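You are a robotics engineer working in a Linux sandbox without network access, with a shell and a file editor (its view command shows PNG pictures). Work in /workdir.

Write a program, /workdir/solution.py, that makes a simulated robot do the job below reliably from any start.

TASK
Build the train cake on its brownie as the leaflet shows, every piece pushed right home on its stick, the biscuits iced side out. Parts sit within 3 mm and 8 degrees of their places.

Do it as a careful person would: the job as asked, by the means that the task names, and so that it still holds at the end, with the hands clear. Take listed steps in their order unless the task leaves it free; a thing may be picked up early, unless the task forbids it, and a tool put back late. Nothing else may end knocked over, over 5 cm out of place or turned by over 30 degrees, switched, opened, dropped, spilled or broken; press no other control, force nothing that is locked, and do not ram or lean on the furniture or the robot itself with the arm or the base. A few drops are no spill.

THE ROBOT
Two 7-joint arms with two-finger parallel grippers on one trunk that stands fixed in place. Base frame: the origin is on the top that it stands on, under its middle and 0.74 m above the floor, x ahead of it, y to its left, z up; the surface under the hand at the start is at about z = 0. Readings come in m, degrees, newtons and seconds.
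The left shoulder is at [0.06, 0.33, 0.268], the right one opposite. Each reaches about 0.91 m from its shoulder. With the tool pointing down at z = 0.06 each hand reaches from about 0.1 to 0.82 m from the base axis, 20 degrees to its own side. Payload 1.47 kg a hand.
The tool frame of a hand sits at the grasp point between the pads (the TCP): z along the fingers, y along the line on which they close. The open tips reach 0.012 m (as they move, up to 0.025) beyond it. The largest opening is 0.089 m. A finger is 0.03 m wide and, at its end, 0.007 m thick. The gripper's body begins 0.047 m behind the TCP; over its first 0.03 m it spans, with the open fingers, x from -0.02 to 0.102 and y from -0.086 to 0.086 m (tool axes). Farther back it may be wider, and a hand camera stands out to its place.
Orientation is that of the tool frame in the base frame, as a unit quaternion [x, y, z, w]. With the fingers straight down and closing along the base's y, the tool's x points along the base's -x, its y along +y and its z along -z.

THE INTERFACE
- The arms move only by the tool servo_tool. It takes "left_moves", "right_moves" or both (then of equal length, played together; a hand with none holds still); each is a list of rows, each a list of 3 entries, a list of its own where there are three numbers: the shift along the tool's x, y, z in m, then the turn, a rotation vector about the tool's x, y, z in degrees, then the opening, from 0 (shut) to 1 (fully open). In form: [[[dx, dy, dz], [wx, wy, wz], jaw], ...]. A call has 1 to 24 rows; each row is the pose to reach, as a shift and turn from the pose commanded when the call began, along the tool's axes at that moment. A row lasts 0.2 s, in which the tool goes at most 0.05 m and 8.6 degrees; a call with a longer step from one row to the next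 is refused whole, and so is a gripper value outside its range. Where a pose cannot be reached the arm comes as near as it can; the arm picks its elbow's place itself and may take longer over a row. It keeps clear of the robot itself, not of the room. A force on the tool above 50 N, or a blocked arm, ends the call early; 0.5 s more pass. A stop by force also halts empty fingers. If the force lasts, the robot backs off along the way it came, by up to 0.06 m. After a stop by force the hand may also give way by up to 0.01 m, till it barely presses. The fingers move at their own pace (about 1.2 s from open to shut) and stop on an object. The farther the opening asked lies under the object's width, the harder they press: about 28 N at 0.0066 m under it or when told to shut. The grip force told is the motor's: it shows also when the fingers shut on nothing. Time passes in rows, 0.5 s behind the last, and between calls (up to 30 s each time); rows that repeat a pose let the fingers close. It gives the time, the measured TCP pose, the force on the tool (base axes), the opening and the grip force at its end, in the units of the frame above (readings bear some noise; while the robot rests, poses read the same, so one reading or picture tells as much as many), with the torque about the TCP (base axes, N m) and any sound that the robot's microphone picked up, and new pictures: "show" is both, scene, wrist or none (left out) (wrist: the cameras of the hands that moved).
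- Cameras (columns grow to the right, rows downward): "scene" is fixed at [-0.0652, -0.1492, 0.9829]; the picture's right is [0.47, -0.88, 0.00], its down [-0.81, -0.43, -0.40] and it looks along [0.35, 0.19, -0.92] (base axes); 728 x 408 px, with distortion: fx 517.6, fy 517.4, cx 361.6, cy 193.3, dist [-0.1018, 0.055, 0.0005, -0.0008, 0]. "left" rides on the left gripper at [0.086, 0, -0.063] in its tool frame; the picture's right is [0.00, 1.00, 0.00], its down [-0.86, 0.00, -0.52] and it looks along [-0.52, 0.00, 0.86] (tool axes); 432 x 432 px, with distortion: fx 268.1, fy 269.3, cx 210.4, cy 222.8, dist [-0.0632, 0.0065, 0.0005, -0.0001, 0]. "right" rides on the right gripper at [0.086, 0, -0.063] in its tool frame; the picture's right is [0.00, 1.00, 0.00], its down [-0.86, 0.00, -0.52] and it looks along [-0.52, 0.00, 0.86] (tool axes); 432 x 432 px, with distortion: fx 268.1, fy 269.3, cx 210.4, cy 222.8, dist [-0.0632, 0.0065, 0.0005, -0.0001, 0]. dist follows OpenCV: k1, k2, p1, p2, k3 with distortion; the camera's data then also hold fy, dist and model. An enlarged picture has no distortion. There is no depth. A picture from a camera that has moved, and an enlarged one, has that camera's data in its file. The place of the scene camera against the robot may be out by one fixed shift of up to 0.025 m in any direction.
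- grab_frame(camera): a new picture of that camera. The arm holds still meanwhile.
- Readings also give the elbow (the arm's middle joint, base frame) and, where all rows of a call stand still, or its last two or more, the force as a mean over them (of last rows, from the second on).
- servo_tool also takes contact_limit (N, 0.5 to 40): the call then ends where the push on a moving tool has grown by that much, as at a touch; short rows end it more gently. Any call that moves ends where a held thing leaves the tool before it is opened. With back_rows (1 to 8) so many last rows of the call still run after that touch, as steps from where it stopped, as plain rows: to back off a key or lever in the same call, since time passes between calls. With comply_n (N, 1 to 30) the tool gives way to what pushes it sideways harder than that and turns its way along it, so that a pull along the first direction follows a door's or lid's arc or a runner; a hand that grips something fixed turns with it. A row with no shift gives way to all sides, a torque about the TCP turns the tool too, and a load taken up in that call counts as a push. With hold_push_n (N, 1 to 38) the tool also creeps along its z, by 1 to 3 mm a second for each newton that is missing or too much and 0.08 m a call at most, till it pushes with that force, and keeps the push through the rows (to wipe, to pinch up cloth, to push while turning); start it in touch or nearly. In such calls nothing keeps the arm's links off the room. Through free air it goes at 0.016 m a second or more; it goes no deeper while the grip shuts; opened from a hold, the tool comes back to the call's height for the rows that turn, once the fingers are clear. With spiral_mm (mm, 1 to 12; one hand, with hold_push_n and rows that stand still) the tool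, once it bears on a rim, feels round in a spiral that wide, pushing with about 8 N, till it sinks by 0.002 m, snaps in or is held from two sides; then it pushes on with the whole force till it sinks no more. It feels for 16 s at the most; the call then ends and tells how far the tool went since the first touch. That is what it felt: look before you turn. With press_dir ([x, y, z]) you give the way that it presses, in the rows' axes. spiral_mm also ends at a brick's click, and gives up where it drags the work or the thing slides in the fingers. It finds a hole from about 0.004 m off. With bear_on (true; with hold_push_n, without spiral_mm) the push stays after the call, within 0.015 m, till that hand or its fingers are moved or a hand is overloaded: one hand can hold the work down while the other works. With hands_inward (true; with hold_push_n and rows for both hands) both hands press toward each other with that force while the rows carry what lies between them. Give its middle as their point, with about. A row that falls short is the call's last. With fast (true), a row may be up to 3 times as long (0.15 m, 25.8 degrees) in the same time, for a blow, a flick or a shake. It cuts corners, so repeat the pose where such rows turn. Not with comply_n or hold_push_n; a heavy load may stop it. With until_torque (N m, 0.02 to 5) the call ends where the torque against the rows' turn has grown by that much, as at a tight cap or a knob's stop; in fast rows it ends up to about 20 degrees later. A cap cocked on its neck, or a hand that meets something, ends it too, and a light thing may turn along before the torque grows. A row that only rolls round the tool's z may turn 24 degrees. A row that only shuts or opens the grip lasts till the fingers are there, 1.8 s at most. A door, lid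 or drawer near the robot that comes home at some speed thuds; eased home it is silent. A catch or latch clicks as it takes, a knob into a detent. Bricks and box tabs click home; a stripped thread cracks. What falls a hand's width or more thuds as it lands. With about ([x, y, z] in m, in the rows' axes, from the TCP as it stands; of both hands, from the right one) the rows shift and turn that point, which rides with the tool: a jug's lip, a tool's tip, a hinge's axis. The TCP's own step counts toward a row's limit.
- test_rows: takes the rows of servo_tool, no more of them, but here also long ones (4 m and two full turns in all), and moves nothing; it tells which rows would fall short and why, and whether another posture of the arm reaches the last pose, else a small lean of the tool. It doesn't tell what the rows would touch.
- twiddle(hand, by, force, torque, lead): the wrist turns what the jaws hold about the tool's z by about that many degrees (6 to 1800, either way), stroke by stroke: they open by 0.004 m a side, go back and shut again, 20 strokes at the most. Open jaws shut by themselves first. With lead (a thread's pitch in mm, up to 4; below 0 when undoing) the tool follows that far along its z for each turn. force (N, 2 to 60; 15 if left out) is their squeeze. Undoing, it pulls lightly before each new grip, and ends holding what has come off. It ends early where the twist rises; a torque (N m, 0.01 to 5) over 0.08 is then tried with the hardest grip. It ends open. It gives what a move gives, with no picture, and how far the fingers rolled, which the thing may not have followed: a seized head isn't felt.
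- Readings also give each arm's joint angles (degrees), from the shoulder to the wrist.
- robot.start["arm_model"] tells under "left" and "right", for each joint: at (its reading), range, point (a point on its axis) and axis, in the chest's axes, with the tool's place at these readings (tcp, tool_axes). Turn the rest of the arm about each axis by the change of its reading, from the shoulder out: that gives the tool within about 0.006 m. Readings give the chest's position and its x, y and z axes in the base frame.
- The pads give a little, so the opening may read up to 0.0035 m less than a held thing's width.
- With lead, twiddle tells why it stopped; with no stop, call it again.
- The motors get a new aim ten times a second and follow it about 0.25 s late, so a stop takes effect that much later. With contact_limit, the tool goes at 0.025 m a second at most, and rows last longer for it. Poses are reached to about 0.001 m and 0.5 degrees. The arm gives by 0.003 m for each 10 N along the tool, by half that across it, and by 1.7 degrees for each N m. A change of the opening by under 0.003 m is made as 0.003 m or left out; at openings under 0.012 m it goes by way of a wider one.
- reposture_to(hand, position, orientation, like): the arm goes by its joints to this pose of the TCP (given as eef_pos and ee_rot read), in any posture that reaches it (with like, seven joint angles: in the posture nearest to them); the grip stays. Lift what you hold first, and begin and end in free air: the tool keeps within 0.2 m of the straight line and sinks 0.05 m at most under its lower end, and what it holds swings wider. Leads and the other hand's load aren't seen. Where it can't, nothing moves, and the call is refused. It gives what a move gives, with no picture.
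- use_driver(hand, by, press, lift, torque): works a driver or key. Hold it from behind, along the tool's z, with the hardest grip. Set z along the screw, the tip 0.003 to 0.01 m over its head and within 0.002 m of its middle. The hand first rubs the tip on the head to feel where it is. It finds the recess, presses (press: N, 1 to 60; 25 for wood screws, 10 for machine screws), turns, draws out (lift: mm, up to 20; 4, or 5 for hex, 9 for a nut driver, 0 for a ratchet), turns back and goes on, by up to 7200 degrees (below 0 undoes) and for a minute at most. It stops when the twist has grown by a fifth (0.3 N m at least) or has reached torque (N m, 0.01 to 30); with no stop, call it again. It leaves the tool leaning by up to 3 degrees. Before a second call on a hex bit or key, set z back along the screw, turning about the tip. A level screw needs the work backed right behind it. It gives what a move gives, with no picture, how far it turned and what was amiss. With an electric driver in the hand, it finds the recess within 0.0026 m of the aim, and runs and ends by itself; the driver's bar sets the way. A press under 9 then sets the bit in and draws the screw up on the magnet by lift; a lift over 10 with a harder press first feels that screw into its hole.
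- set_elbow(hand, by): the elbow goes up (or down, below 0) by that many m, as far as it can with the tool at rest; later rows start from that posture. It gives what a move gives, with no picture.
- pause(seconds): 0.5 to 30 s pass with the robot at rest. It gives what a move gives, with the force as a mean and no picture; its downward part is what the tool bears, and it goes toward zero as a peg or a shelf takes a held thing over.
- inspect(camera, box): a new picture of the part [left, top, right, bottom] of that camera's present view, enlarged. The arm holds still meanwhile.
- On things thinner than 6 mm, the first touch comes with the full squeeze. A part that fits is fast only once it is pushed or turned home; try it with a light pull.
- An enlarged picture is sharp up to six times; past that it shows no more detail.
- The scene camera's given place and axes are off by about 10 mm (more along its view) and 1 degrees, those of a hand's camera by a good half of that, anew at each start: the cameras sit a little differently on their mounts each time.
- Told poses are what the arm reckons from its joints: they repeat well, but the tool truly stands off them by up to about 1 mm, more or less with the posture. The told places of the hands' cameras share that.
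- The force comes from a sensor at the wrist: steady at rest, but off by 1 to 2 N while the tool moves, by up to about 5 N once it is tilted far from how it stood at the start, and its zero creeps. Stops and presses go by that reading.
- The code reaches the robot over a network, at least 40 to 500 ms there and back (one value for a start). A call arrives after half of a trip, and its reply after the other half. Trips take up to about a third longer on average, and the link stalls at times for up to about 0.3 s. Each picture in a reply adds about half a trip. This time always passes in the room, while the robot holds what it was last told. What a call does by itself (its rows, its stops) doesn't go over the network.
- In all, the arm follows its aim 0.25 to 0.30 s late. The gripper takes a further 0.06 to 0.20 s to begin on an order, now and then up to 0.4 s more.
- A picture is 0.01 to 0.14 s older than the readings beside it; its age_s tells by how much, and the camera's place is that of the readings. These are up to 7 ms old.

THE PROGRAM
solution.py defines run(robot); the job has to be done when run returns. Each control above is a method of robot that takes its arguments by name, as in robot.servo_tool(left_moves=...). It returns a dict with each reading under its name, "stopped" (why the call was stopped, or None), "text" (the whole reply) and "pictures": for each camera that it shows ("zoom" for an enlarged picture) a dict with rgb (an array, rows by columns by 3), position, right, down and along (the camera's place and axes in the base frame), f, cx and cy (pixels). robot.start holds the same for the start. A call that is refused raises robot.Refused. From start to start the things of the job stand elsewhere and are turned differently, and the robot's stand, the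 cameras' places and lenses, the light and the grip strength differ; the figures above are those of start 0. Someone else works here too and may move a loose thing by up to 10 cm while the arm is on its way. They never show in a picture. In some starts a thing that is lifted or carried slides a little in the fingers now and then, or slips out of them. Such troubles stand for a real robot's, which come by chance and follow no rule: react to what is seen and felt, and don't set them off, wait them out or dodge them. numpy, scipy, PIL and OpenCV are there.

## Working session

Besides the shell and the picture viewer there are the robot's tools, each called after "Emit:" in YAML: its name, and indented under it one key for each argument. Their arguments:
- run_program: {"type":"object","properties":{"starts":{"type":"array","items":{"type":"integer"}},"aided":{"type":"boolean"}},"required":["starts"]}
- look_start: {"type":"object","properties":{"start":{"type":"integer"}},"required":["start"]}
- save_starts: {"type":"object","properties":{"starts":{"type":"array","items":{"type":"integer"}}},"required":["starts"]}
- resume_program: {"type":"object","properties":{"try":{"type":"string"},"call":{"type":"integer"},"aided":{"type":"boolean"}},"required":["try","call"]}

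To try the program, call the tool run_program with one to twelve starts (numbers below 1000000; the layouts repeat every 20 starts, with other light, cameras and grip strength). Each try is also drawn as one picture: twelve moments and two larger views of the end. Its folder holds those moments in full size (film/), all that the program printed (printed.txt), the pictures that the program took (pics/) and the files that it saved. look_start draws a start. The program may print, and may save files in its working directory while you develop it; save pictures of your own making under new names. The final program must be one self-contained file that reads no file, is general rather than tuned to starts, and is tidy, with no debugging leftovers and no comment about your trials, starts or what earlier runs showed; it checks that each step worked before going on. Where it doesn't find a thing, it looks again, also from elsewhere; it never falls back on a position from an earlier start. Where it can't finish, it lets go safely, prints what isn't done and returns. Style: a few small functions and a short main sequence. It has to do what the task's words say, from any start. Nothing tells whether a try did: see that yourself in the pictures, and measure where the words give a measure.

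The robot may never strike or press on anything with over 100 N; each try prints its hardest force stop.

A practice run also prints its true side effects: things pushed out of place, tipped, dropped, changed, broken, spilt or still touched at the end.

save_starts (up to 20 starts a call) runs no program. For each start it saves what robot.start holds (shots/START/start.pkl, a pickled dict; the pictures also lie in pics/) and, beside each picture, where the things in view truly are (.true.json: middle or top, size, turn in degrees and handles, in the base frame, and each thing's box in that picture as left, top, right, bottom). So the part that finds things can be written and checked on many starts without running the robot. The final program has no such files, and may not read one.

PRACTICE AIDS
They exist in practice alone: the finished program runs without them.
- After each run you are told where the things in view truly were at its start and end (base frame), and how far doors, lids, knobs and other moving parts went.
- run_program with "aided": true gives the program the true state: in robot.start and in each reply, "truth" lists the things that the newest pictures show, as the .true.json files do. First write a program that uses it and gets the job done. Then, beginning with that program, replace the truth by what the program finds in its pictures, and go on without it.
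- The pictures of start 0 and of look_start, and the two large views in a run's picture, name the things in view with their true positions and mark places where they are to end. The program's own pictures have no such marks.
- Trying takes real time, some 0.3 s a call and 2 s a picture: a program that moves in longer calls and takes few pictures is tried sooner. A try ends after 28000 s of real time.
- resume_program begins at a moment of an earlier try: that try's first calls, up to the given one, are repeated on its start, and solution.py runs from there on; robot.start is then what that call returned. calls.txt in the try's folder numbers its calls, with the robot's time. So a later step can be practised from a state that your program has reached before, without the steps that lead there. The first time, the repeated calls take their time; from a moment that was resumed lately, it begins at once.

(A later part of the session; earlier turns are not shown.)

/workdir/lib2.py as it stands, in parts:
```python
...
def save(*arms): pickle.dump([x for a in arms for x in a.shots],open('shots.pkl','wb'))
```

Emit:
run_program:
  starts: [121,122,123,124,125,126,127,128,129,130,131,132]

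```text
start 121: the program ran to its end; ended at 1243 s after 729 calls; force stops 0; side effects: none; picture: runs/056_start121/film.png
truly, at the start (base frame, m): brownie chassis middle [0.313, -0.066, 0.069], turned -90.0 degrees; small biscuit wheel middle [0.267, 0.082, 0.037], turned -83.0 degrees; large biscuit wheel middle [0.258, 0.166, 0.043], turned -83.0 degrees; ring sweet middle [0.249, 0.246, 0.035], turned -83.0 degrees; small biscuit wheel middle [0.245, -0.23, 0.037], turned -90.0 degrees; large biscuit wheel middle [0.245, -0.315, 0.043], turned -90.0 degrees; ring sweet middle [0.245, -0.395, 0.035], turned -90.0 degrees; swiss roll boiler middle [0.382, 0.102, 0.033], turned 150.0 degrees; chocolate biscuit middle [0.32, -0.395, 0.04], turned -90.0 degrees; cake cab middle [0.311, -0.203, 0.042], turned 61.0 degrees; chocolate roof middle [0.438, -0.268, 0.019], turned 67.0 degrees; wafer funnel middle [0.357, 0.229, 0.019], turned -117.0 degrees; gumdrop dome middle [0.292, -0.27, 0.028], turned -39.0 degrees; train cake leaflet middle [0.598, 0.017, 0.133], turned -88.0 degrees; second train cake board middle [0.325, -0.315, 0.016], turned -90.0 degrees; first train cake board middle [0.337, 0.175, 0.016], turned -83.0 degrees
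truly, at the end (base frame, m): brownie chassis middle [0.314, -0.067, 0.069], turned -90.0 degrees; small biscuit wheel middle [0.268, -0.024, 0.036], turned 180.0 degrees; large biscuit wheel middle [0.372, -0.024, 0.042], turned 180.0 degrees; ring sweet middle [0.223, -0.046, 0.037], turned -90.0 degrees; small biscuit wheel middle [0.267, -0.11, 0.036], turned -1.0 degrees; large biscuit wheel middle [0.371, -0.111, 0.042], turned 0.0 degrees; ring sweet middle [0.223, -0.088, 0.038], turned 89.0 degrees; swiss roll boiler middle [0.281, -0.067, 0.081], turned -91.0 degrees; chocolate biscuit middle [0.232, -0.067, 0.082], turned -91.0 degrees; cake cab middle [0.375, -0.068, 0.09], turned 89.0 degrees; chocolate roof middle [0.374, -0.067, 0.135], turned 90.0 degrees; wafer funnel middle [0.262, -0.066, 0.117], turned -38.0 degrees; gumdrop dome middle [0.315, -0.067, 0.107], turned -155.0 degrees

start 122: the program ran to its end; ended at 1047 s after 712 calls; force stops 0; side effects: none; picture: runs/056_start122/film.png
truly, at the start (base frame, m): brownie chassis middle [0.304, -0.028, 0.069], turned -88.0 degrees; small biscuit wheel middle [0.245, 0.13, 0.037], turned -90.0 degrees; large biscuit wheel middle [0.245, 0.215, 0.043], turned -90.0 degrees; ring sweet middle [0.245, 0.295, 0.035], turned -90.0 degrees; small biscuit wheel middle [0.245, -0.18, 0.037], turned -90.0 degrees; large biscuit wheel middle [0.245, -0.265, 0.043], turned -90.0 degrees; ring sweet middle [0.245, -0.345, 0.035], turned -90.0 degrees; swiss roll boiler middle [0.433, 0.141, 0.033], turned 83.0 degrees; chocolate biscuit middle [0.32, -0.345, 0.04], turned -90.0 degrees; cake cab middle [0.328, -0.163, 0.042], turned 100.0 degrees; chocolate roof middle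 [0.424, -0.193, 0.019], turned 36.0 degrees; wafer funnel middle [0.317, 0.319, 0.019], turned -14.0 degrees; gumdrop dome middle [0.302, -0.29, 0.028], turned 112.0 degrees; train cake leaflet middle [0.605, -0.025, 0.133], turned -90.0 degrees; second train cake board middle [0.325, -0.265, 0.016], turned -90.0 degrees; first train cake board middle [0.325, 0.215, 0.016], turned -90.0 degrees
truly, at the end (base frame, m): brownie chassis middle [0.306, -0.028, 0.069], turned -89.0 degrees; small biscuit wheel middle [0.258, 0.014, 0.036], turned -179.0 degrees; large biscuit wheel middle [0.362, 0.017, 0.042], turned -179.0 degrees; ring sweet middle [0.214, -0.01, 0.038], turned -89.0 degrees; small biscuit wheel middle [0.26, -0.073, 0.036], turned 1.0 degrees; large biscuit wheel middle [0.364, -0.07, 0.042], turned 1.0 degrees; ring sweet middle [0.215, -0.052, 0.038], turned 91.0 degrees; swiss roll boiler middle [0.274, -0.029, 0.081], turned -89.0 degrees; chocolate biscuit middle [0.225, -0.03, 0.082], turned -89.0 degrees; cake cab middle [0.366, -0.027, 0.09], turned 91.0 degrees; chocolate roof middle [0.367, -0.027, 0.135], turned 92.0 degrees; wafer funnel middle [0.255, -0.029, 0.117], turned -41.0 degrees; gumdrop dome middle [0.308, -0.028, 0.107], turned -12.0 degrees

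start 123: the program ran to its end; ended at 1023 s after 711 calls; force stops 0; side effects: none; picture: runs/056_start123/film.png
truly, at the start (base frame, m): brownie chassis middle [0.235, 0.028, 0.069], turned 96.0 degrees; small biscuit wheel middle [0.245, 0.18, 0.037], turned -90.0 degrees; large biscuit wheel middle [0.245, 0.265, 0.043], turned -90.0 degrees; ring sweet middle [0.245, 0.345, 0.035], turned -90.0 degrees; small biscuit wheel middle [0.248, -0.15, 0.037], turned -85.0 degrees; large biscuit wheel middle [0.255, -0.235, 0.043], turned -85.0 degrees; ring sweet middle [0.261, -0.315, 0.035], turned -85.0 degrees; swiss roll boiler middle [0.34, 0.162, 0.033], turned -93.0 degrees; chocolate biscuit middle [0.336, -0.309, 0.04], turned -85.0 degrees; cake cab middle [0.339, -0.116, 0.042], turned 77.0 degrees; chocolate roof middle [0.354, -0.232, 0.019], turned 24.0 degrees; wafer funnel middle [0.295, 0.304, 0.019], turned 40.0 degrees; gumdrop dome middle [0.432, -0.275, 0.028], turned -1.0 degrees; second train cake board middle [0.335, -0.229, 0.016], turned -85.0 degrees; train cake leaflet middle [0.601, 0.039, 0.133], turned -92.0 degrees; first train cake board middle [0.325, 0.265, 0.016], turned -90.0 degrees
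truly, at the end (base frame, m): brownie chassis middle [0.232, 0.026, 0.069], turned 97.0 degrees; small biscuit wheel middle [0.274, 0.074, 0.036], turned -173.0 degrees; large biscuit wheel middle [0.171, 0.062, 0.042], turned -173.0 degrees; ring sweet middle [0.326, 0.016, 0.038], turned -83.0 degrees; small biscuit wheel middle [0.284, -0.011, 0.036], turned 7.0 degrees; large biscuit wheel middle [0.181, -0.023, 0.042], turned 7.0 degrees; ring sweet middle [0.321, 0.058, 0.038], turned -83.0 degrees; swiss roll boiler middle [0.266, 0.029, 0.081], turned 97.0 degrees; chocolate biscuit middle [0.314, 0.035, 0.082], turned 97.0 degrees; cake cab middle [0.173, 0.019, 0.09], turned 97.0 degrees; chocolate roof middle [0.173, 0.019, 0.135], turned 97.0 degrees; wafer funnel middle [0.284, 0.031, 0.117], turned -160.0 degrees; gumdrop dome middle [0.231, 0.025, 0.107], turned -84.0 degrees

start 124: the program ran to its end; ended at 1354 s after 707 calls; force stops 0; side effects: none; picture: runs/056_start124/film.png
truly, at the start (base frame, m): brownie chassis middle [0.304, -0.015, 0.069], turned -89.0 degrees; small biscuit wheel middle [0.251, 0.134, 0.037], turned -74.0 degrees; large biscuit wheel middle [0.227, 0.216, 0.043], turned -74.0 degrees; ring sweet middle [0.205, 0.293, 0.035], turned -74.0 degrees; small biscuit wheel middle [0.24, -0.177, 0.037], turned -91.0 degrees; large biscuit wheel middle [0.239, -0.262, 0.043], turned -91.0 degrees; ring sweet middle [0.238, -0.342, 0.035], turned -91.0 degrees; swiss roll boiler middle [0.403, 0.246, 0.033], turned 10.0 degrees; chocolate biscuit middle [0.313, -0.343, 0.04], turned -91.0 degrees; cake cab middle [0.344, -0.156, 0.042], turned -37.0 degrees; chocolate roof middle [0.414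, -0.277, 0.019], turned 102.0 degrees; wafer funnel middle [0.346, 0.17, 0.019], turned -107.0 degrees; gumdrop dome middle [0.323, -0.29, 0.028], turned 79.0 degrees; train cake leaflet middle [0.587, -0.074, 0.133], turned -92.0 degrees; second train cake board middle [0.319, -0.263, 0.016], turned -91.0 degrees; first train cake board middle [0.304, 0.238, 0.016], turned -74.0 degrees
truly, at the end (base frame, m): brownie chassis middle [0.304, -0.015, 0.069], turned -90.0 degrees; small biscuit wheel middle [0.257, 0.028, 0.036], turned -180.0 degrees; large biscuit wheel middle [0.361, 0.029, 0.042], turned -180.0 degrees; ring sweet middle [0.213, 0.005, 0.037], turned -90.0 degrees; small biscuit wheel middle [0.258, -0.058, 0.036], turned 0.0 degrees; large biscuit wheel middle [0.362, -0.058, 0.042], turned 0.0 degrees; ring sweet middle [0.213, -0.037, 0.037], turned 90.0 degrees; swiss roll boiler middle [0.272, -0.016, 0.081], turned -89.0 degrees; chocolate biscuit middle [0.223, -0.016, 0.082], turned -89.0 degrees; cake cab middle [0.364, -0.015, 0.09], turned 91.0 degrees; chocolate roof middle [0.364, -0.015, 0.135], turned -90.0 degrees; wafer funnel middle [0.253, -0.016, 0.117], turned -51.0 degrees; gumdrop dome middle [0.306, -0.016, 0.107], turned -46.0 degrees

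start 125: the program ran to its end; ended at 1187 s after 706 calls; force stops 0; side effects: none; picture: runs/056_start125/film.png
truly, at the start (base frame, m): brownie chassis middle [0.321, -0.004, 0.069], turned -91.0 degrees; small biscuit wheel middle [0.254, 0.136, 0.037], turned -84.0 degrees; large biscuit wheel middle [0.245, 0.22, 0.043], turned -84.0 degrees; ring sweet middle [0.236, 0.3, 0.035], turned -84.0 degrees; small biscuit wheel middle [0.245, -0.18, 0.037], turned -90.0 degrees; large biscuit wheel middle [0.245, -0.265, 0.043], turned -90.0 degrees; ring sweet middle [0.245, -0.345, 0.035], turned -90.0 degrees; swiss roll boiler middle [0.297, 0.236, 0.033], turned 14.0 degrees; chocolate biscuit middle [0.32, -0.345, 0.04], turned -90.0 degrees; cake cab middle [0.328, -0.184, 0.042], turned 116.0 degrees; chocolate roof middle [0.439, -0.151, 0.019], turned -167.0 degrees; wafer funnel middle [0.351, 0.138, 0.019], turned 66.0 degrees; gumdrop dome middle [0.507, -0.358, 0.011], turned 114.0 degrees; train cake leaflet middle [0.605, -0.025, 0.133], turned -90.0 degrees; second train cake board middle [0.325, -0.265, 0.016], turned -90.0 degrees; first train cake board middle [0.324, 0.229, 0.016], turned -84.0 degrees
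truly, at the end (base frame, m): brownie chassis middle [0.323, -0.004, 0.069], turned -91.0 degrees; small biscuit wheel middle [0.277, 0.04, 0.036], turned 179.0 degrees; large biscuit wheel middle [0.381, 0.038, 0.042], turned 179.0 degrees; ring sweet middle [0.232, 0.018, 0.037], turned -91.0 degrees; small biscuit wheel middle [0.275, -0.046, 0.036], turned -1.0 degrees; large biscuit wheel middle [0.379, -0.048, 0.042], turned -1.0 degrees; ring sweet middle [0.231, -0.024, 0.038], turned 89.0 degrees; swiss roll boiler middle [0.29, -0.004, 0.081], turned -91.0 degrees; chocolate biscuit middle [0.242, -0.003, 0.082], turned -91.0 degrees; cake cab middle [0.383, -0.005, 0.09], turned 89.0 degrees; chocolate roof middle [0.383, -0.006, 0.135], turned 89.0 degrees; wafer funnel middle [0.271, -0.004, 0.117], turned -151.0 degrees; gumdrop dome middle [0.325, -0.005, 0.107], turned 103.0 degrees

start 126: the program ran to its end; ended at 1282 s after 741 calls; force stops 0; side effects: none; picture: runs/056_start126/film.png
truly, at the start (base frame, m): brownie chassis middle [0.253, 0.021, 0.069], turned -88.0 degrees; small biscuit wheel middle [0.194, 0.178, 0.037], turned -94.0 degrees; large biscuit wheel middle [0.2, 0.262, 0.043], turned -94.0 degrees; ring sweet middle [0.206, 0.342, 0.035], turned -94.0 degrees; small biscuit wheel middle [0.195, -0.13, 0.037], turned -90.0 degrees; large biscuit wheel middle [0.195, -0.215, 0.043], turned -90.0 degrees; ring sweet middle [0.195, -0.295, 0.035], turned -90.0 degrees; swiss roll boiler middle [0.382, 0.185, 0.033], turned -155.0 degrees; chocolate biscuit middle [0.27, -0.295, 0.04], turned -90.0 degrees; cake cab middle [0.285, -0.11, 0.042], turned 162.0 degrees; chocolate roof middle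 [0.371, -0.232, 0.019], turned 100.0 degrees; wafer funnel middle [0.409, 0.314, 0.017], turned -123.0 degrees; gumdrop dome middle [0.386, -0.112, 0.028], turned -11.0 degrees; train cake leaflet middle [0.547, 0.033, 0.133], turned -90.0 degrees; second train cake board middle [0.275, -0.215, 0.016], turned -90.0 degrees; first train cake board middle [0.28, 0.257, 0.016], turned -94.0 degrees
truly, at the end (base frame, m): brownie chassis middle [0.254, 0.021, 0.069], turned -88.0 degrees; small biscuit wheel middle [0.206, 0.063, 0.036], turned -178.0 degrees; large biscuit wheel middle [0.31, 0.066, 0.042], turned -178.0 degrees; ring sweet middle [0.162, 0.039, 0.037], turned -88.0 degrees; small biscuit wheel middle [0.208, -0.023, 0.036], turned 2.0 degrees; large biscuit wheel middle [0.312, -0.02, 0.042], turned 2.0 degrees; ring sweet middle [0.163, -0.003, 0.037], turned -88.0 degrees; swiss roll boiler middle [0.221, 0.02, 0.081], turned -89.0 degrees; chocolate biscuit middle [0.173, 0.019, 0.082], turned -89.0 degrees; cake cab middle [0.314, 0.023, 0.09], turned -88.0 degrees; chocolate roof middle [0.315, 0.024, 0.135], turned 92.0 degrees; wafer funnel middle [0.203, 0.021, 0.117], turned 179.0 degrees; gumdrop dome middle [0.256, 0.021, 0.107], turned -126.0 degrees

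start 127: the program ran to its end; ended at 1110 s after 763 calls; force stops 0; side effects: none; picture: runs/056_start127/film.png
truly, at the start (base frame, m): brownie chassis middle [0.318, 0.064, 0.069], turned -91.0 degrees; small biscuit wheel middle [0.231, 0.234, 0.037], turned -92.0 degrees; large biscuit wheel middle [0.233, 0.319, 0.043], turned -92.0 degrees; ring sweet middle [0.236, 0.399, 0.035], turned -92.0 degrees; small biscuit wheel middle [0.247, -0.098, 0.037], turned -90.0 degrees; large biscuit wheel middle [0.248, -0.183, 0.043], turned -90.0 degrees; ring sweet middle [0.248, -0.263, 0.035], turned -90.0 degrees; swiss roll boiler middle [0.389, 0.266, 0.033], turned -22.0 degrees; chocolate biscuit middle [0.323, -0.262, 0.04], turned -90.0 degrees; cake cab middle [0.313, -0.186, 0.042], turned -59.0 degrees; chocolate roof middle [0.311, -0.072, 0.019], turned 97.0 degrees; wafer funnel middle [0.469, 0.454, 0.03], turned 165.0 degrees; gumdrop dome middle [0.424, -0.225, 0.028], turned 129.0 degrees; train cake leaflet middle [0.593, 0.092, 0.133], turned -88.0 degrees; second train cake board middle [0.328, -0.182, 0.016], turned -90.0 degrees; first train cake board middle [0.313, 0.317, 0.016], turned -92.0 degrees
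truly, at the end (base frame, m): brownie chassis middle [0.319, 0.064, 0.069], turned -91.0 degrees; small biscuit wheel middle [0.273, 0.108, 0.036], turned 179.0 degrees; large biscuit wheel middle [0.377, 0.106, 0.042], turned 179.0 degrees; ring sweet middle [0.228, 0.087, 0.037], turned -91.0 degrees; small biscuit wheel middle [0.271, 0.022, 0.036], turned -1.0 degrees; large biscuit wheel middle [0.375, 0.02, 0.042], turned -1.0 degrees; ring sweet middle [0.227, 0.045, 0.037], turned -91.0 degrees; swiss roll boiler middle [0.286, 0.065, 0.081], turned -92.0 degrees; chocolate biscuit middle [0.237, 0.067, 0.082], turned -92.0 degrees; cake cab middle [0.379, 0.063, 0.09], turned 89.0 degrees; chocolate roof middle [0.378, 0.063, 0.135], turned 89.0 degrees; wafer funnel middle [0.267, 0.065, 0.117], turned 45.0 degrees; gumdrop dome middle [0.32, 0.063, 0.107], turned -158.0 degrees

start 128: the program ran to its end; ended at 1338 s after 753 calls; force stops 0; side effects: none; picture: runs/056_start128/film.png
truly, at the start (base frame, m): brownie chassis middle [0.256, -0.084, 0.069], turned -91.0 degrees; large biscuit wheel middle [0.181, 0.16, 0.043], turned -87.0 degrees; small biscuit wheel middle [0.208, -0.234, 0.037], turned -94.0 degrees; large biscuit wheel middle [0.202, -0.319, 0.043], turned -94.0 degrees; swiss roll boiler middle [0.311, 0.065, 0.033], turned 85.0 degrees; chocolate biscuit middle [0.272, -0.404, 0.04], turned -94.0 degrees; cake cab middle [0.303, -0.229, 0.042], turned -119.0 degrees; chocolate roof middle [0.347, -0.334, 0.019], turned -4.0 degrees; wafer funnel middle [0.294, 0.213, 0.019], turned 97.0 degrees; gumdrop dome middle [0.351, -0.415, 0.032], turned -94.0 degrees; train cake leaflet middle [0.534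, -0.082, 0.133], turned -91.0 degrees; first train cake board middle [0.261, 0.165, 0.016], turned -87.0 degrees; second train cake board middle [0.282, -0.325, 0.016], turned -94.0 degrees
truly, at the end (base frame, m): brownie chassis middle [0.258, -0.085, 0.069], turned -91.0 degrees; small biscuit wheel middle [0.211, -0.041, 0.036], turned 179.0 degrees; large biscuit wheel middle [0.315, -0.042, 0.042], turned 179.0 degrees; ring sweet middle [0.166, -0.062, 0.037], turned 89.0 degrees; small biscuit wheel middle [0.21, -0.127, 0.036], turned -1.0 degrees; large biscuit wheel middle [0.314, -0.129, 0.042], turned -1.0 degrees; ring sweet middle [0.166, -0.104, 0.037], turned 89.0 degrees; swiss roll boiler middle [0.224, -0.084, 0.081], turned -91.0 degrees; chocolate biscuit middle [0.175, -0.083, 0.082], turned -91.0 degrees; cake cab middle [0.318, -0.085, 0.09], turned -91.0 degrees; chocolate roof middle [0.318, -0.086, 0.135], turned -92.0 degrees; wafer funnel middle [0.205, -0.084, 0.117], turned -62.0 degrees; gumdrop dome middle [0.259, -0.085, 0.107], turned 111.0 degrees; second train cake board middle [0.282, -0.325, 0.016], turned -94.0 degrees

start 129: the program ran to its end; ended at 1057 s after 739 calls; force stops 0; side effects: none; picture: runs/056_start129/film.png
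truly, at the start (base frame, m): brownie chassis middle [0.26, 0.014, 0.069], turned -96.0 degrees; small biscuit wheel middle [0.194, 0.178, 0.037], turned -97.0 degrees; large biscuit wheel middle [0.204, 0.263, 0.043], turned -97.0 degrees; ring sweet middle [0.213, 0.342, 0.035], turned -97.0 degrees; small biscuit wheel middle [0.203, -0.137, 0.037], turned -96.0 degrees; large biscuit wheel middle [0.194, -0.222, 0.043], turned -96.0 degrees; ring sweet middle [0.185, -0.301, 0.035], turned -96.0 degrees; swiss roll boiler middle [0.371, 0.189, 0.033], turned 21.0 degrees; chocolate biscuit middle [0.26, -0.309, 0.04], turned -96.0 degrees; cake cab middle [0.259, -0.137, 0.042], turned 77.0 degrees; chocolate roof middle [0.381, -0.257, 0.019], turned -93.0 degrees; wafer funnel middle [0.302, 0.345, 0.019], turned -53.0 degrees; gumdrop dome middle [0.36, -0.135, 0.028], turned -9.0 degrees; train cake leaflet middle [0.539, 0.0, 0.133], turned -90.0 degrees; second train cake board middle [0.273, -0.23, 0.016], turned -96.0 degrees; first train cake board middle [0.283, 0.253, 0.016], turned -97.0 degrees
truly, at the end (base frame, m): brownie chassis middle [0.264, 0.013, 0.069], turned -95.0 degrees; small biscuit wheel middle [0.221, 0.06, 0.036], turned 175.0 degrees; large biscuit wheel middle [0.325, 0.051, 0.042], turned 175.0 degrees; ring sweet middle [0.175, 0.043, 0.038], turned 85.0 degrees; small biscuit wheel middle [0.213, -0.025, 0.036], turned -5.0 degrees; large biscuit wheel middle [0.317, -0.035, 0.042], turned -5.0 degrees; ring sweet middle [0.171, 0.001, 0.037], turned -95.0 degrees; swiss roll boiler middle [0.231, 0.017, 0.081], turned -95.0 degrees; chocolate biscuit middle [0.182, 0.021, 0.082], turned -95.0 degrees; cake cab middle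 [0.324, 0.009, 0.09], turned 85.0 degrees; chocolate roof middle [0.324, 0.008, 0.135], turned -95.0 degrees; wafer funnel middle [0.213, 0.018, 0.117], turned -9.0 degrees; gumdrop dome middle [0.266, 0.013, 0.107], turned 26.0 degrees

start 130: the program ran to its end; ended at 1234 s after 705 calls; force stops 0; side effects: none; picture: runs/056_start130/film.png
truly, at the start (base frame, m): brownie chassis middle [0.32, -0.087, 0.069], turned -92.0 degrees; small biscuit wheel middle [0.255, 0.083, 0.037], turned -95.0 degrees; large biscuit wheel middle [0.262, 0.168, 0.043], turned -95.0 degrees; ring sweet middle [0.268, 0.248, 0.035], turned -95.0 degrees; small biscuit wheel middle [0.23, -0.243, 0.037], turned -87.0 degrees; large biscuit wheel middle [0.235, -0.328, 0.043], turned -87.0 degrees; swiss roll boiler middle [0.38, 0.131, 0.033], turned 71.0 degrees; chocolate biscuit middle [0.314, -0.404, 0.04], turned -87.0 degrees; cake cab middle [0.345, -0.246, 0.042], turned 42.0 degrees; chocolate roof middle [0.38, -0.325, 0.019], turned 3.0 degrees; wafer funnel middle [0.415, 0.209, 0.019], turned -85.0 degrees; gumdrop dome middle [0.311, -0.341, 0.028], turned 125.0 degrees; second train cake board middle [0.315, -0.323, 0.016], turned -87.0 degrees; train cake leaflet middle [0.587, -0.113, 0.133], turned -88.0 degrees; first train cake board middle [0.342, 0.162, 0.016], turned -95.0 degrees
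truly, at the end (base frame, m): brownie chassis middle [0.321, -0.087, 0.069], turned -92.0 degrees; small biscuit wheel middle [0.276, -0.042, 0.036], turned 178.0 degrees; large biscuit wheel middle [0.38, -0.046, 0.042], turned 178.0 degrees; ring sweet middle [0.23, -0.063, 0.037], turned -92.0 degrees; small biscuit wheel middle [0.273, -0.128, 0.036], turned -2.0 degrees; large biscuit wheel middle [0.377, -0.132, 0.042], turned -2.0 degrees; ring sweet middle [0.229, -0.105, 0.038], turned 88.0 degrees; swiss roll boiler middle [0.288, -0.086, 0.081], turned -92.0 degrees; chocolate biscuit middle [0.239, -0.084, 0.082], turned -92.0 degrees; cake cab middle [0.381, -0.089, 0.09], turned 88.0 degrees; chocolate roof middle [0.382, -0.089, 0.135], turned 88.0 degrees; wafer funnel middle [0.268, -0.085, 0.117], turned 75.0 degrees; gumdrop dome middle [0.322, -0.087, 0.107], turned 13.0 degrees; second train cake board middle [0.315, -0.323, 0.016], turned -87.0 degrees

start 131: the program ran to its end; ended at 1104 s after 712 calls; force stops 0; side effects: none; picture: runs/056_start131/film.png
truly, at the start (base frame, m): brownie chassis middle [0.25, 0.064, 0.069], turned -91.0 degrees; small biscuit wheel middle [0.195, 0.23, 0.037], turned -90.0 degrees; large biscuit wheel middle [0.195, 0.315, 0.043], turned -90.0 degrees; ring sweet middle [0.195, 0.395, 0.035], turned -90.0 degrees; small biscuit wheel middle [0.189, -0.09, 0.037], turned -87.0 degrees; large biscuit wheel middle [0.193, -0.175, 0.043], turned -87.0 degrees; ring sweet middle [0.196, -0.254, 0.035], turned -87.0 degrees; swiss roll boiler middle [0.282, 0.255, 0.033], turned -113.0 degrees; chocolate biscuit middle [0.271, -0.251, 0.04], turned -87.0 degrees; cake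 cab middle [0.272, -0.078, 0.042], turned 74.0 degrees; chocolate roof middle [0.338, -0.173, 0.019], turned 3.0 degrees; wafer funnel middle [0.411, 0.27, 0.013], turned -95.0 degrees; gumdrop dome middle [0.268, -0.174, 0.028], turned -30.0 degrees; train cake leaflet middle [0.55, 0.072, 0.133], turned -90.0 degrees; second train cake board middle [0.273, -0.171, 0.016], turned -87.0 degrees; first train cake board middle [0.275, 0.315, 0.016], turned -90.0 degrees
truly, at the end (base frame, m): brownie chassis middle [0.252, 0.062, 0.069], turned -92.0 degrees; small biscuit wheel middle [0.206, 0.107, 0.036], turned 178.0 degrees; large biscuit wheel middle [0.31, 0.103, 0.042], turned 178.0 degrees; ring sweet middle [0.161, 0.087, 0.037], turned 88.0 degrees; small biscuit wheel middle [0.203, 0.021, 0.036], turned -2.0 degrees; large biscuit wheel middle [0.307, 0.017, 0.042], turned -2.0 degrees; ring sweet middle [0.16, 0.045, 0.037], turned -92.0 degrees; swiss roll boiler middle [0.219, 0.064, 0.081], turned -93.0 degrees; chocolate biscuit middle [0.17, 0.066, 0.082], turned -93.0 degrees; cake cab middle [0.312, 0.06, 0.09], turned 88.0 degrees; chocolate roof middle [0.312, 0.06, 0.135], turned 88.0 degrees; wafer funnel middle [0.2, 0.065, 0.117], turned -25.0 degrees; gumdrop dome middle [0.253, 0.062, 0.107], turned 35.0 degrees; first train cake board middle [0.275, 0.315, 0.016], turned -90.0 degrees

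start 132: the program ran to its end; ended at 1069 s after 692 calls; force stops 0; side effects: none; picture: runs/056_start132/film.png
truly, at the start (base frame, m): brownie chassis middle [0.276, -0.077, 0.069], turned -102.0 degrees; small biscuit wheel middle [0.195, 0.08, 0.037], turned -90.0 degrees; large biscuit wheel middle [0.195, 0.165, 0.043], turned -90.0 degrees; ring sweet middle [0.195, 0.245, 0.035], turned -90.0 degrees; small biscuit wheel middle [0.197, -0.245, 0.037], turned -91.0 degrees; large biscuit wheel middle [0.196, -0.33, 0.043], turned -91.0 degrees; ring sweet middle [0.195, -0.41, 0.035], turned -91.0 degrees; swiss roll boiler middle [0.378, 0.09, 0.033], turned 98.0 degrees; chocolate biscuit middle [0.27, -0.411, 0.04], turned -91.0 degrees; cake cab middle [0.337, -0.252, 0.042], turned -91.0 degrees; chocolate roof middle [0.381, -0.349, 0.019], turned -3.0 degrees; wafer funnel middle [0.27, 0.148, 0.019], turned 28.0 degrees; gumdrop dome middle [0.27, -0.255, 0.028], turned 173.0 degrees; train cake leaflet middle [0.555, -0.075, 0.133], turned -90.0 degrees; second train cake board middle [0.276, -0.331, 0.016], turned -91.0 degrees; first train cake board middle [0.275, 0.165, 0.016], turned -90.0 degrees
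truly, at the end (base frame, m): brownie chassis middle [0.277, -0.078, 0.069], turned -101.0 degrees; small biscuit wheel middle [0.239, -0.026, 0.036], turned 169.0 degrees; large biscuit wheel middle [0.341, -0.047, 0.042], turned 169.0 degrees; ring sweet middle [0.191, -0.039, 0.037], turned -101.0 degrees; large biscuit wheel middle [0.324, -0.131, 0.042], turned -11.0 degrees; ring sweet middle [0.183, -0.08, 0.037], turned 79.0 degrees; swiss roll boiler middle [0.244, -0.071, 0.081], turned -101.0 degrees; chocolate biscuit middle [0.196, -0.062, 0.082], turned -101.0 degrees; cake cab middle [0.336, -0.09, 0.09], turned -99.0 degrees; chocolate roof middle [0.335, -0.09, 0.135], turned 80.0 degrees; wafer funnel middle [0.226, -0.067, 0.117], turned -151.0 degrees; gumdrop dome middle [0.278, -0.077, 0.107], turned -119.0 degrees; second train cake board middle [0.276, -0.331, 0.016], turned -91.0 degrees
```

```bash
cd /workdir && cp -r src v/src_056; grep -H "TROUBLE\|touched\|Traceback" runs/056_start*/log.txt | cut -c1-150; cat runs/056_start*/printed.txt; tail -30 runs/056_start132/log.txt | cut -c1-120; ls runs/056_start132/pics | tail -8
```

```text
runs/056_start125/log.txt:1261   touched [0.3 0.1 1.8] [-0.6 0.1 0.9]
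1840   base 0.92 @[244.8 -71.2 80.5] d<[0.4 1.3 -0.5] [-0.0 -0.1 0.6]> [92.1]
     (d097)
1840   seated funnel 0.96 1 <[-0.1 0.6 -0.1] [0.3 0.4 -0.0]>
     (d098)
1860   base 0.76 @[277.1 -77.4 69.0] d<[0.8 0.8 -0.3] [-0.2 -0.3 -0.3]> [76.3]
     (d099)
1861   seated front right wheel 0.60 5 <[-0.2 -0.2 0.1] [0.8 -1.6 -0.0]>
     (d100)
1861   seated rear right wheel 0.54 5 <[0.7 -0.2 -0.5] [-0.3 0.1 -0.0]>
     (d101)
1862   seated front left wheel 0.53 5 <[0.3 0.2 0.9] [-0.1 -0.9 0.0]>
     (d102)
1862   seated rear left wheel 0.57 5 <[0.0 0.2 0.4] [0.0 0.7 -0.0]>
     (d103)
1863   seated right buffer 0.63 5 <[0.5 -0.1 0.5] [-0.3 3.0 -0.0]>
     (d104)
1863   seated left buffer 0.65 5 <[-0.4 -1.0 -0.2] [-0.2 -0.2 -0.0]>
     (d105)
1864   seated boiler 0.81 5 <[0.0 -0.1 -0.6] [-0.0 -0.2 0.6]>
     (d106)
1865   seated boiler door 0.50 5 <[0.4 0.3 -0.2] [0.6 -0.5 0.0]>
     (d107)
1866   seated cab 0.55 5 <[-0.6 -0.7 0.2] [-0.1 -0.1 1.6]>
     (d108)
1866   seated roof 0.62 5 <[-0.0 0.8 -0.6] [-0.1 0.2 1.2]>
     (d109)
1867   seated dome 0.71 5 <[0.6 -0.5 0.0] [-0.3 0.1 0.0]>
     (d110)
1867   seated funnel 0.72 5 <[0.2 0.1 0.3] [-0.2 -0.1 0.0]>
     (d111)
730_left.json
730_left.png
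732_left.json
732_left.png
737_right.json
737_right.png
739_right.json
739_right.png
```

```bash
cd /workdir && python - <<'EOF'
from PIL import Image
import glob
fs=sorted(glob.glob('runs/056_start132/pics/*.png'))[-4:]
im=Image.new('RGB',(864,864))
for i,f in enumerate(fs): im.paste(Image.open(f).resize((432,432)),(i%2*432,i//2*432))
im.save('v/m.jpg',quality=88)
EOF
```

```text
(no output)
```

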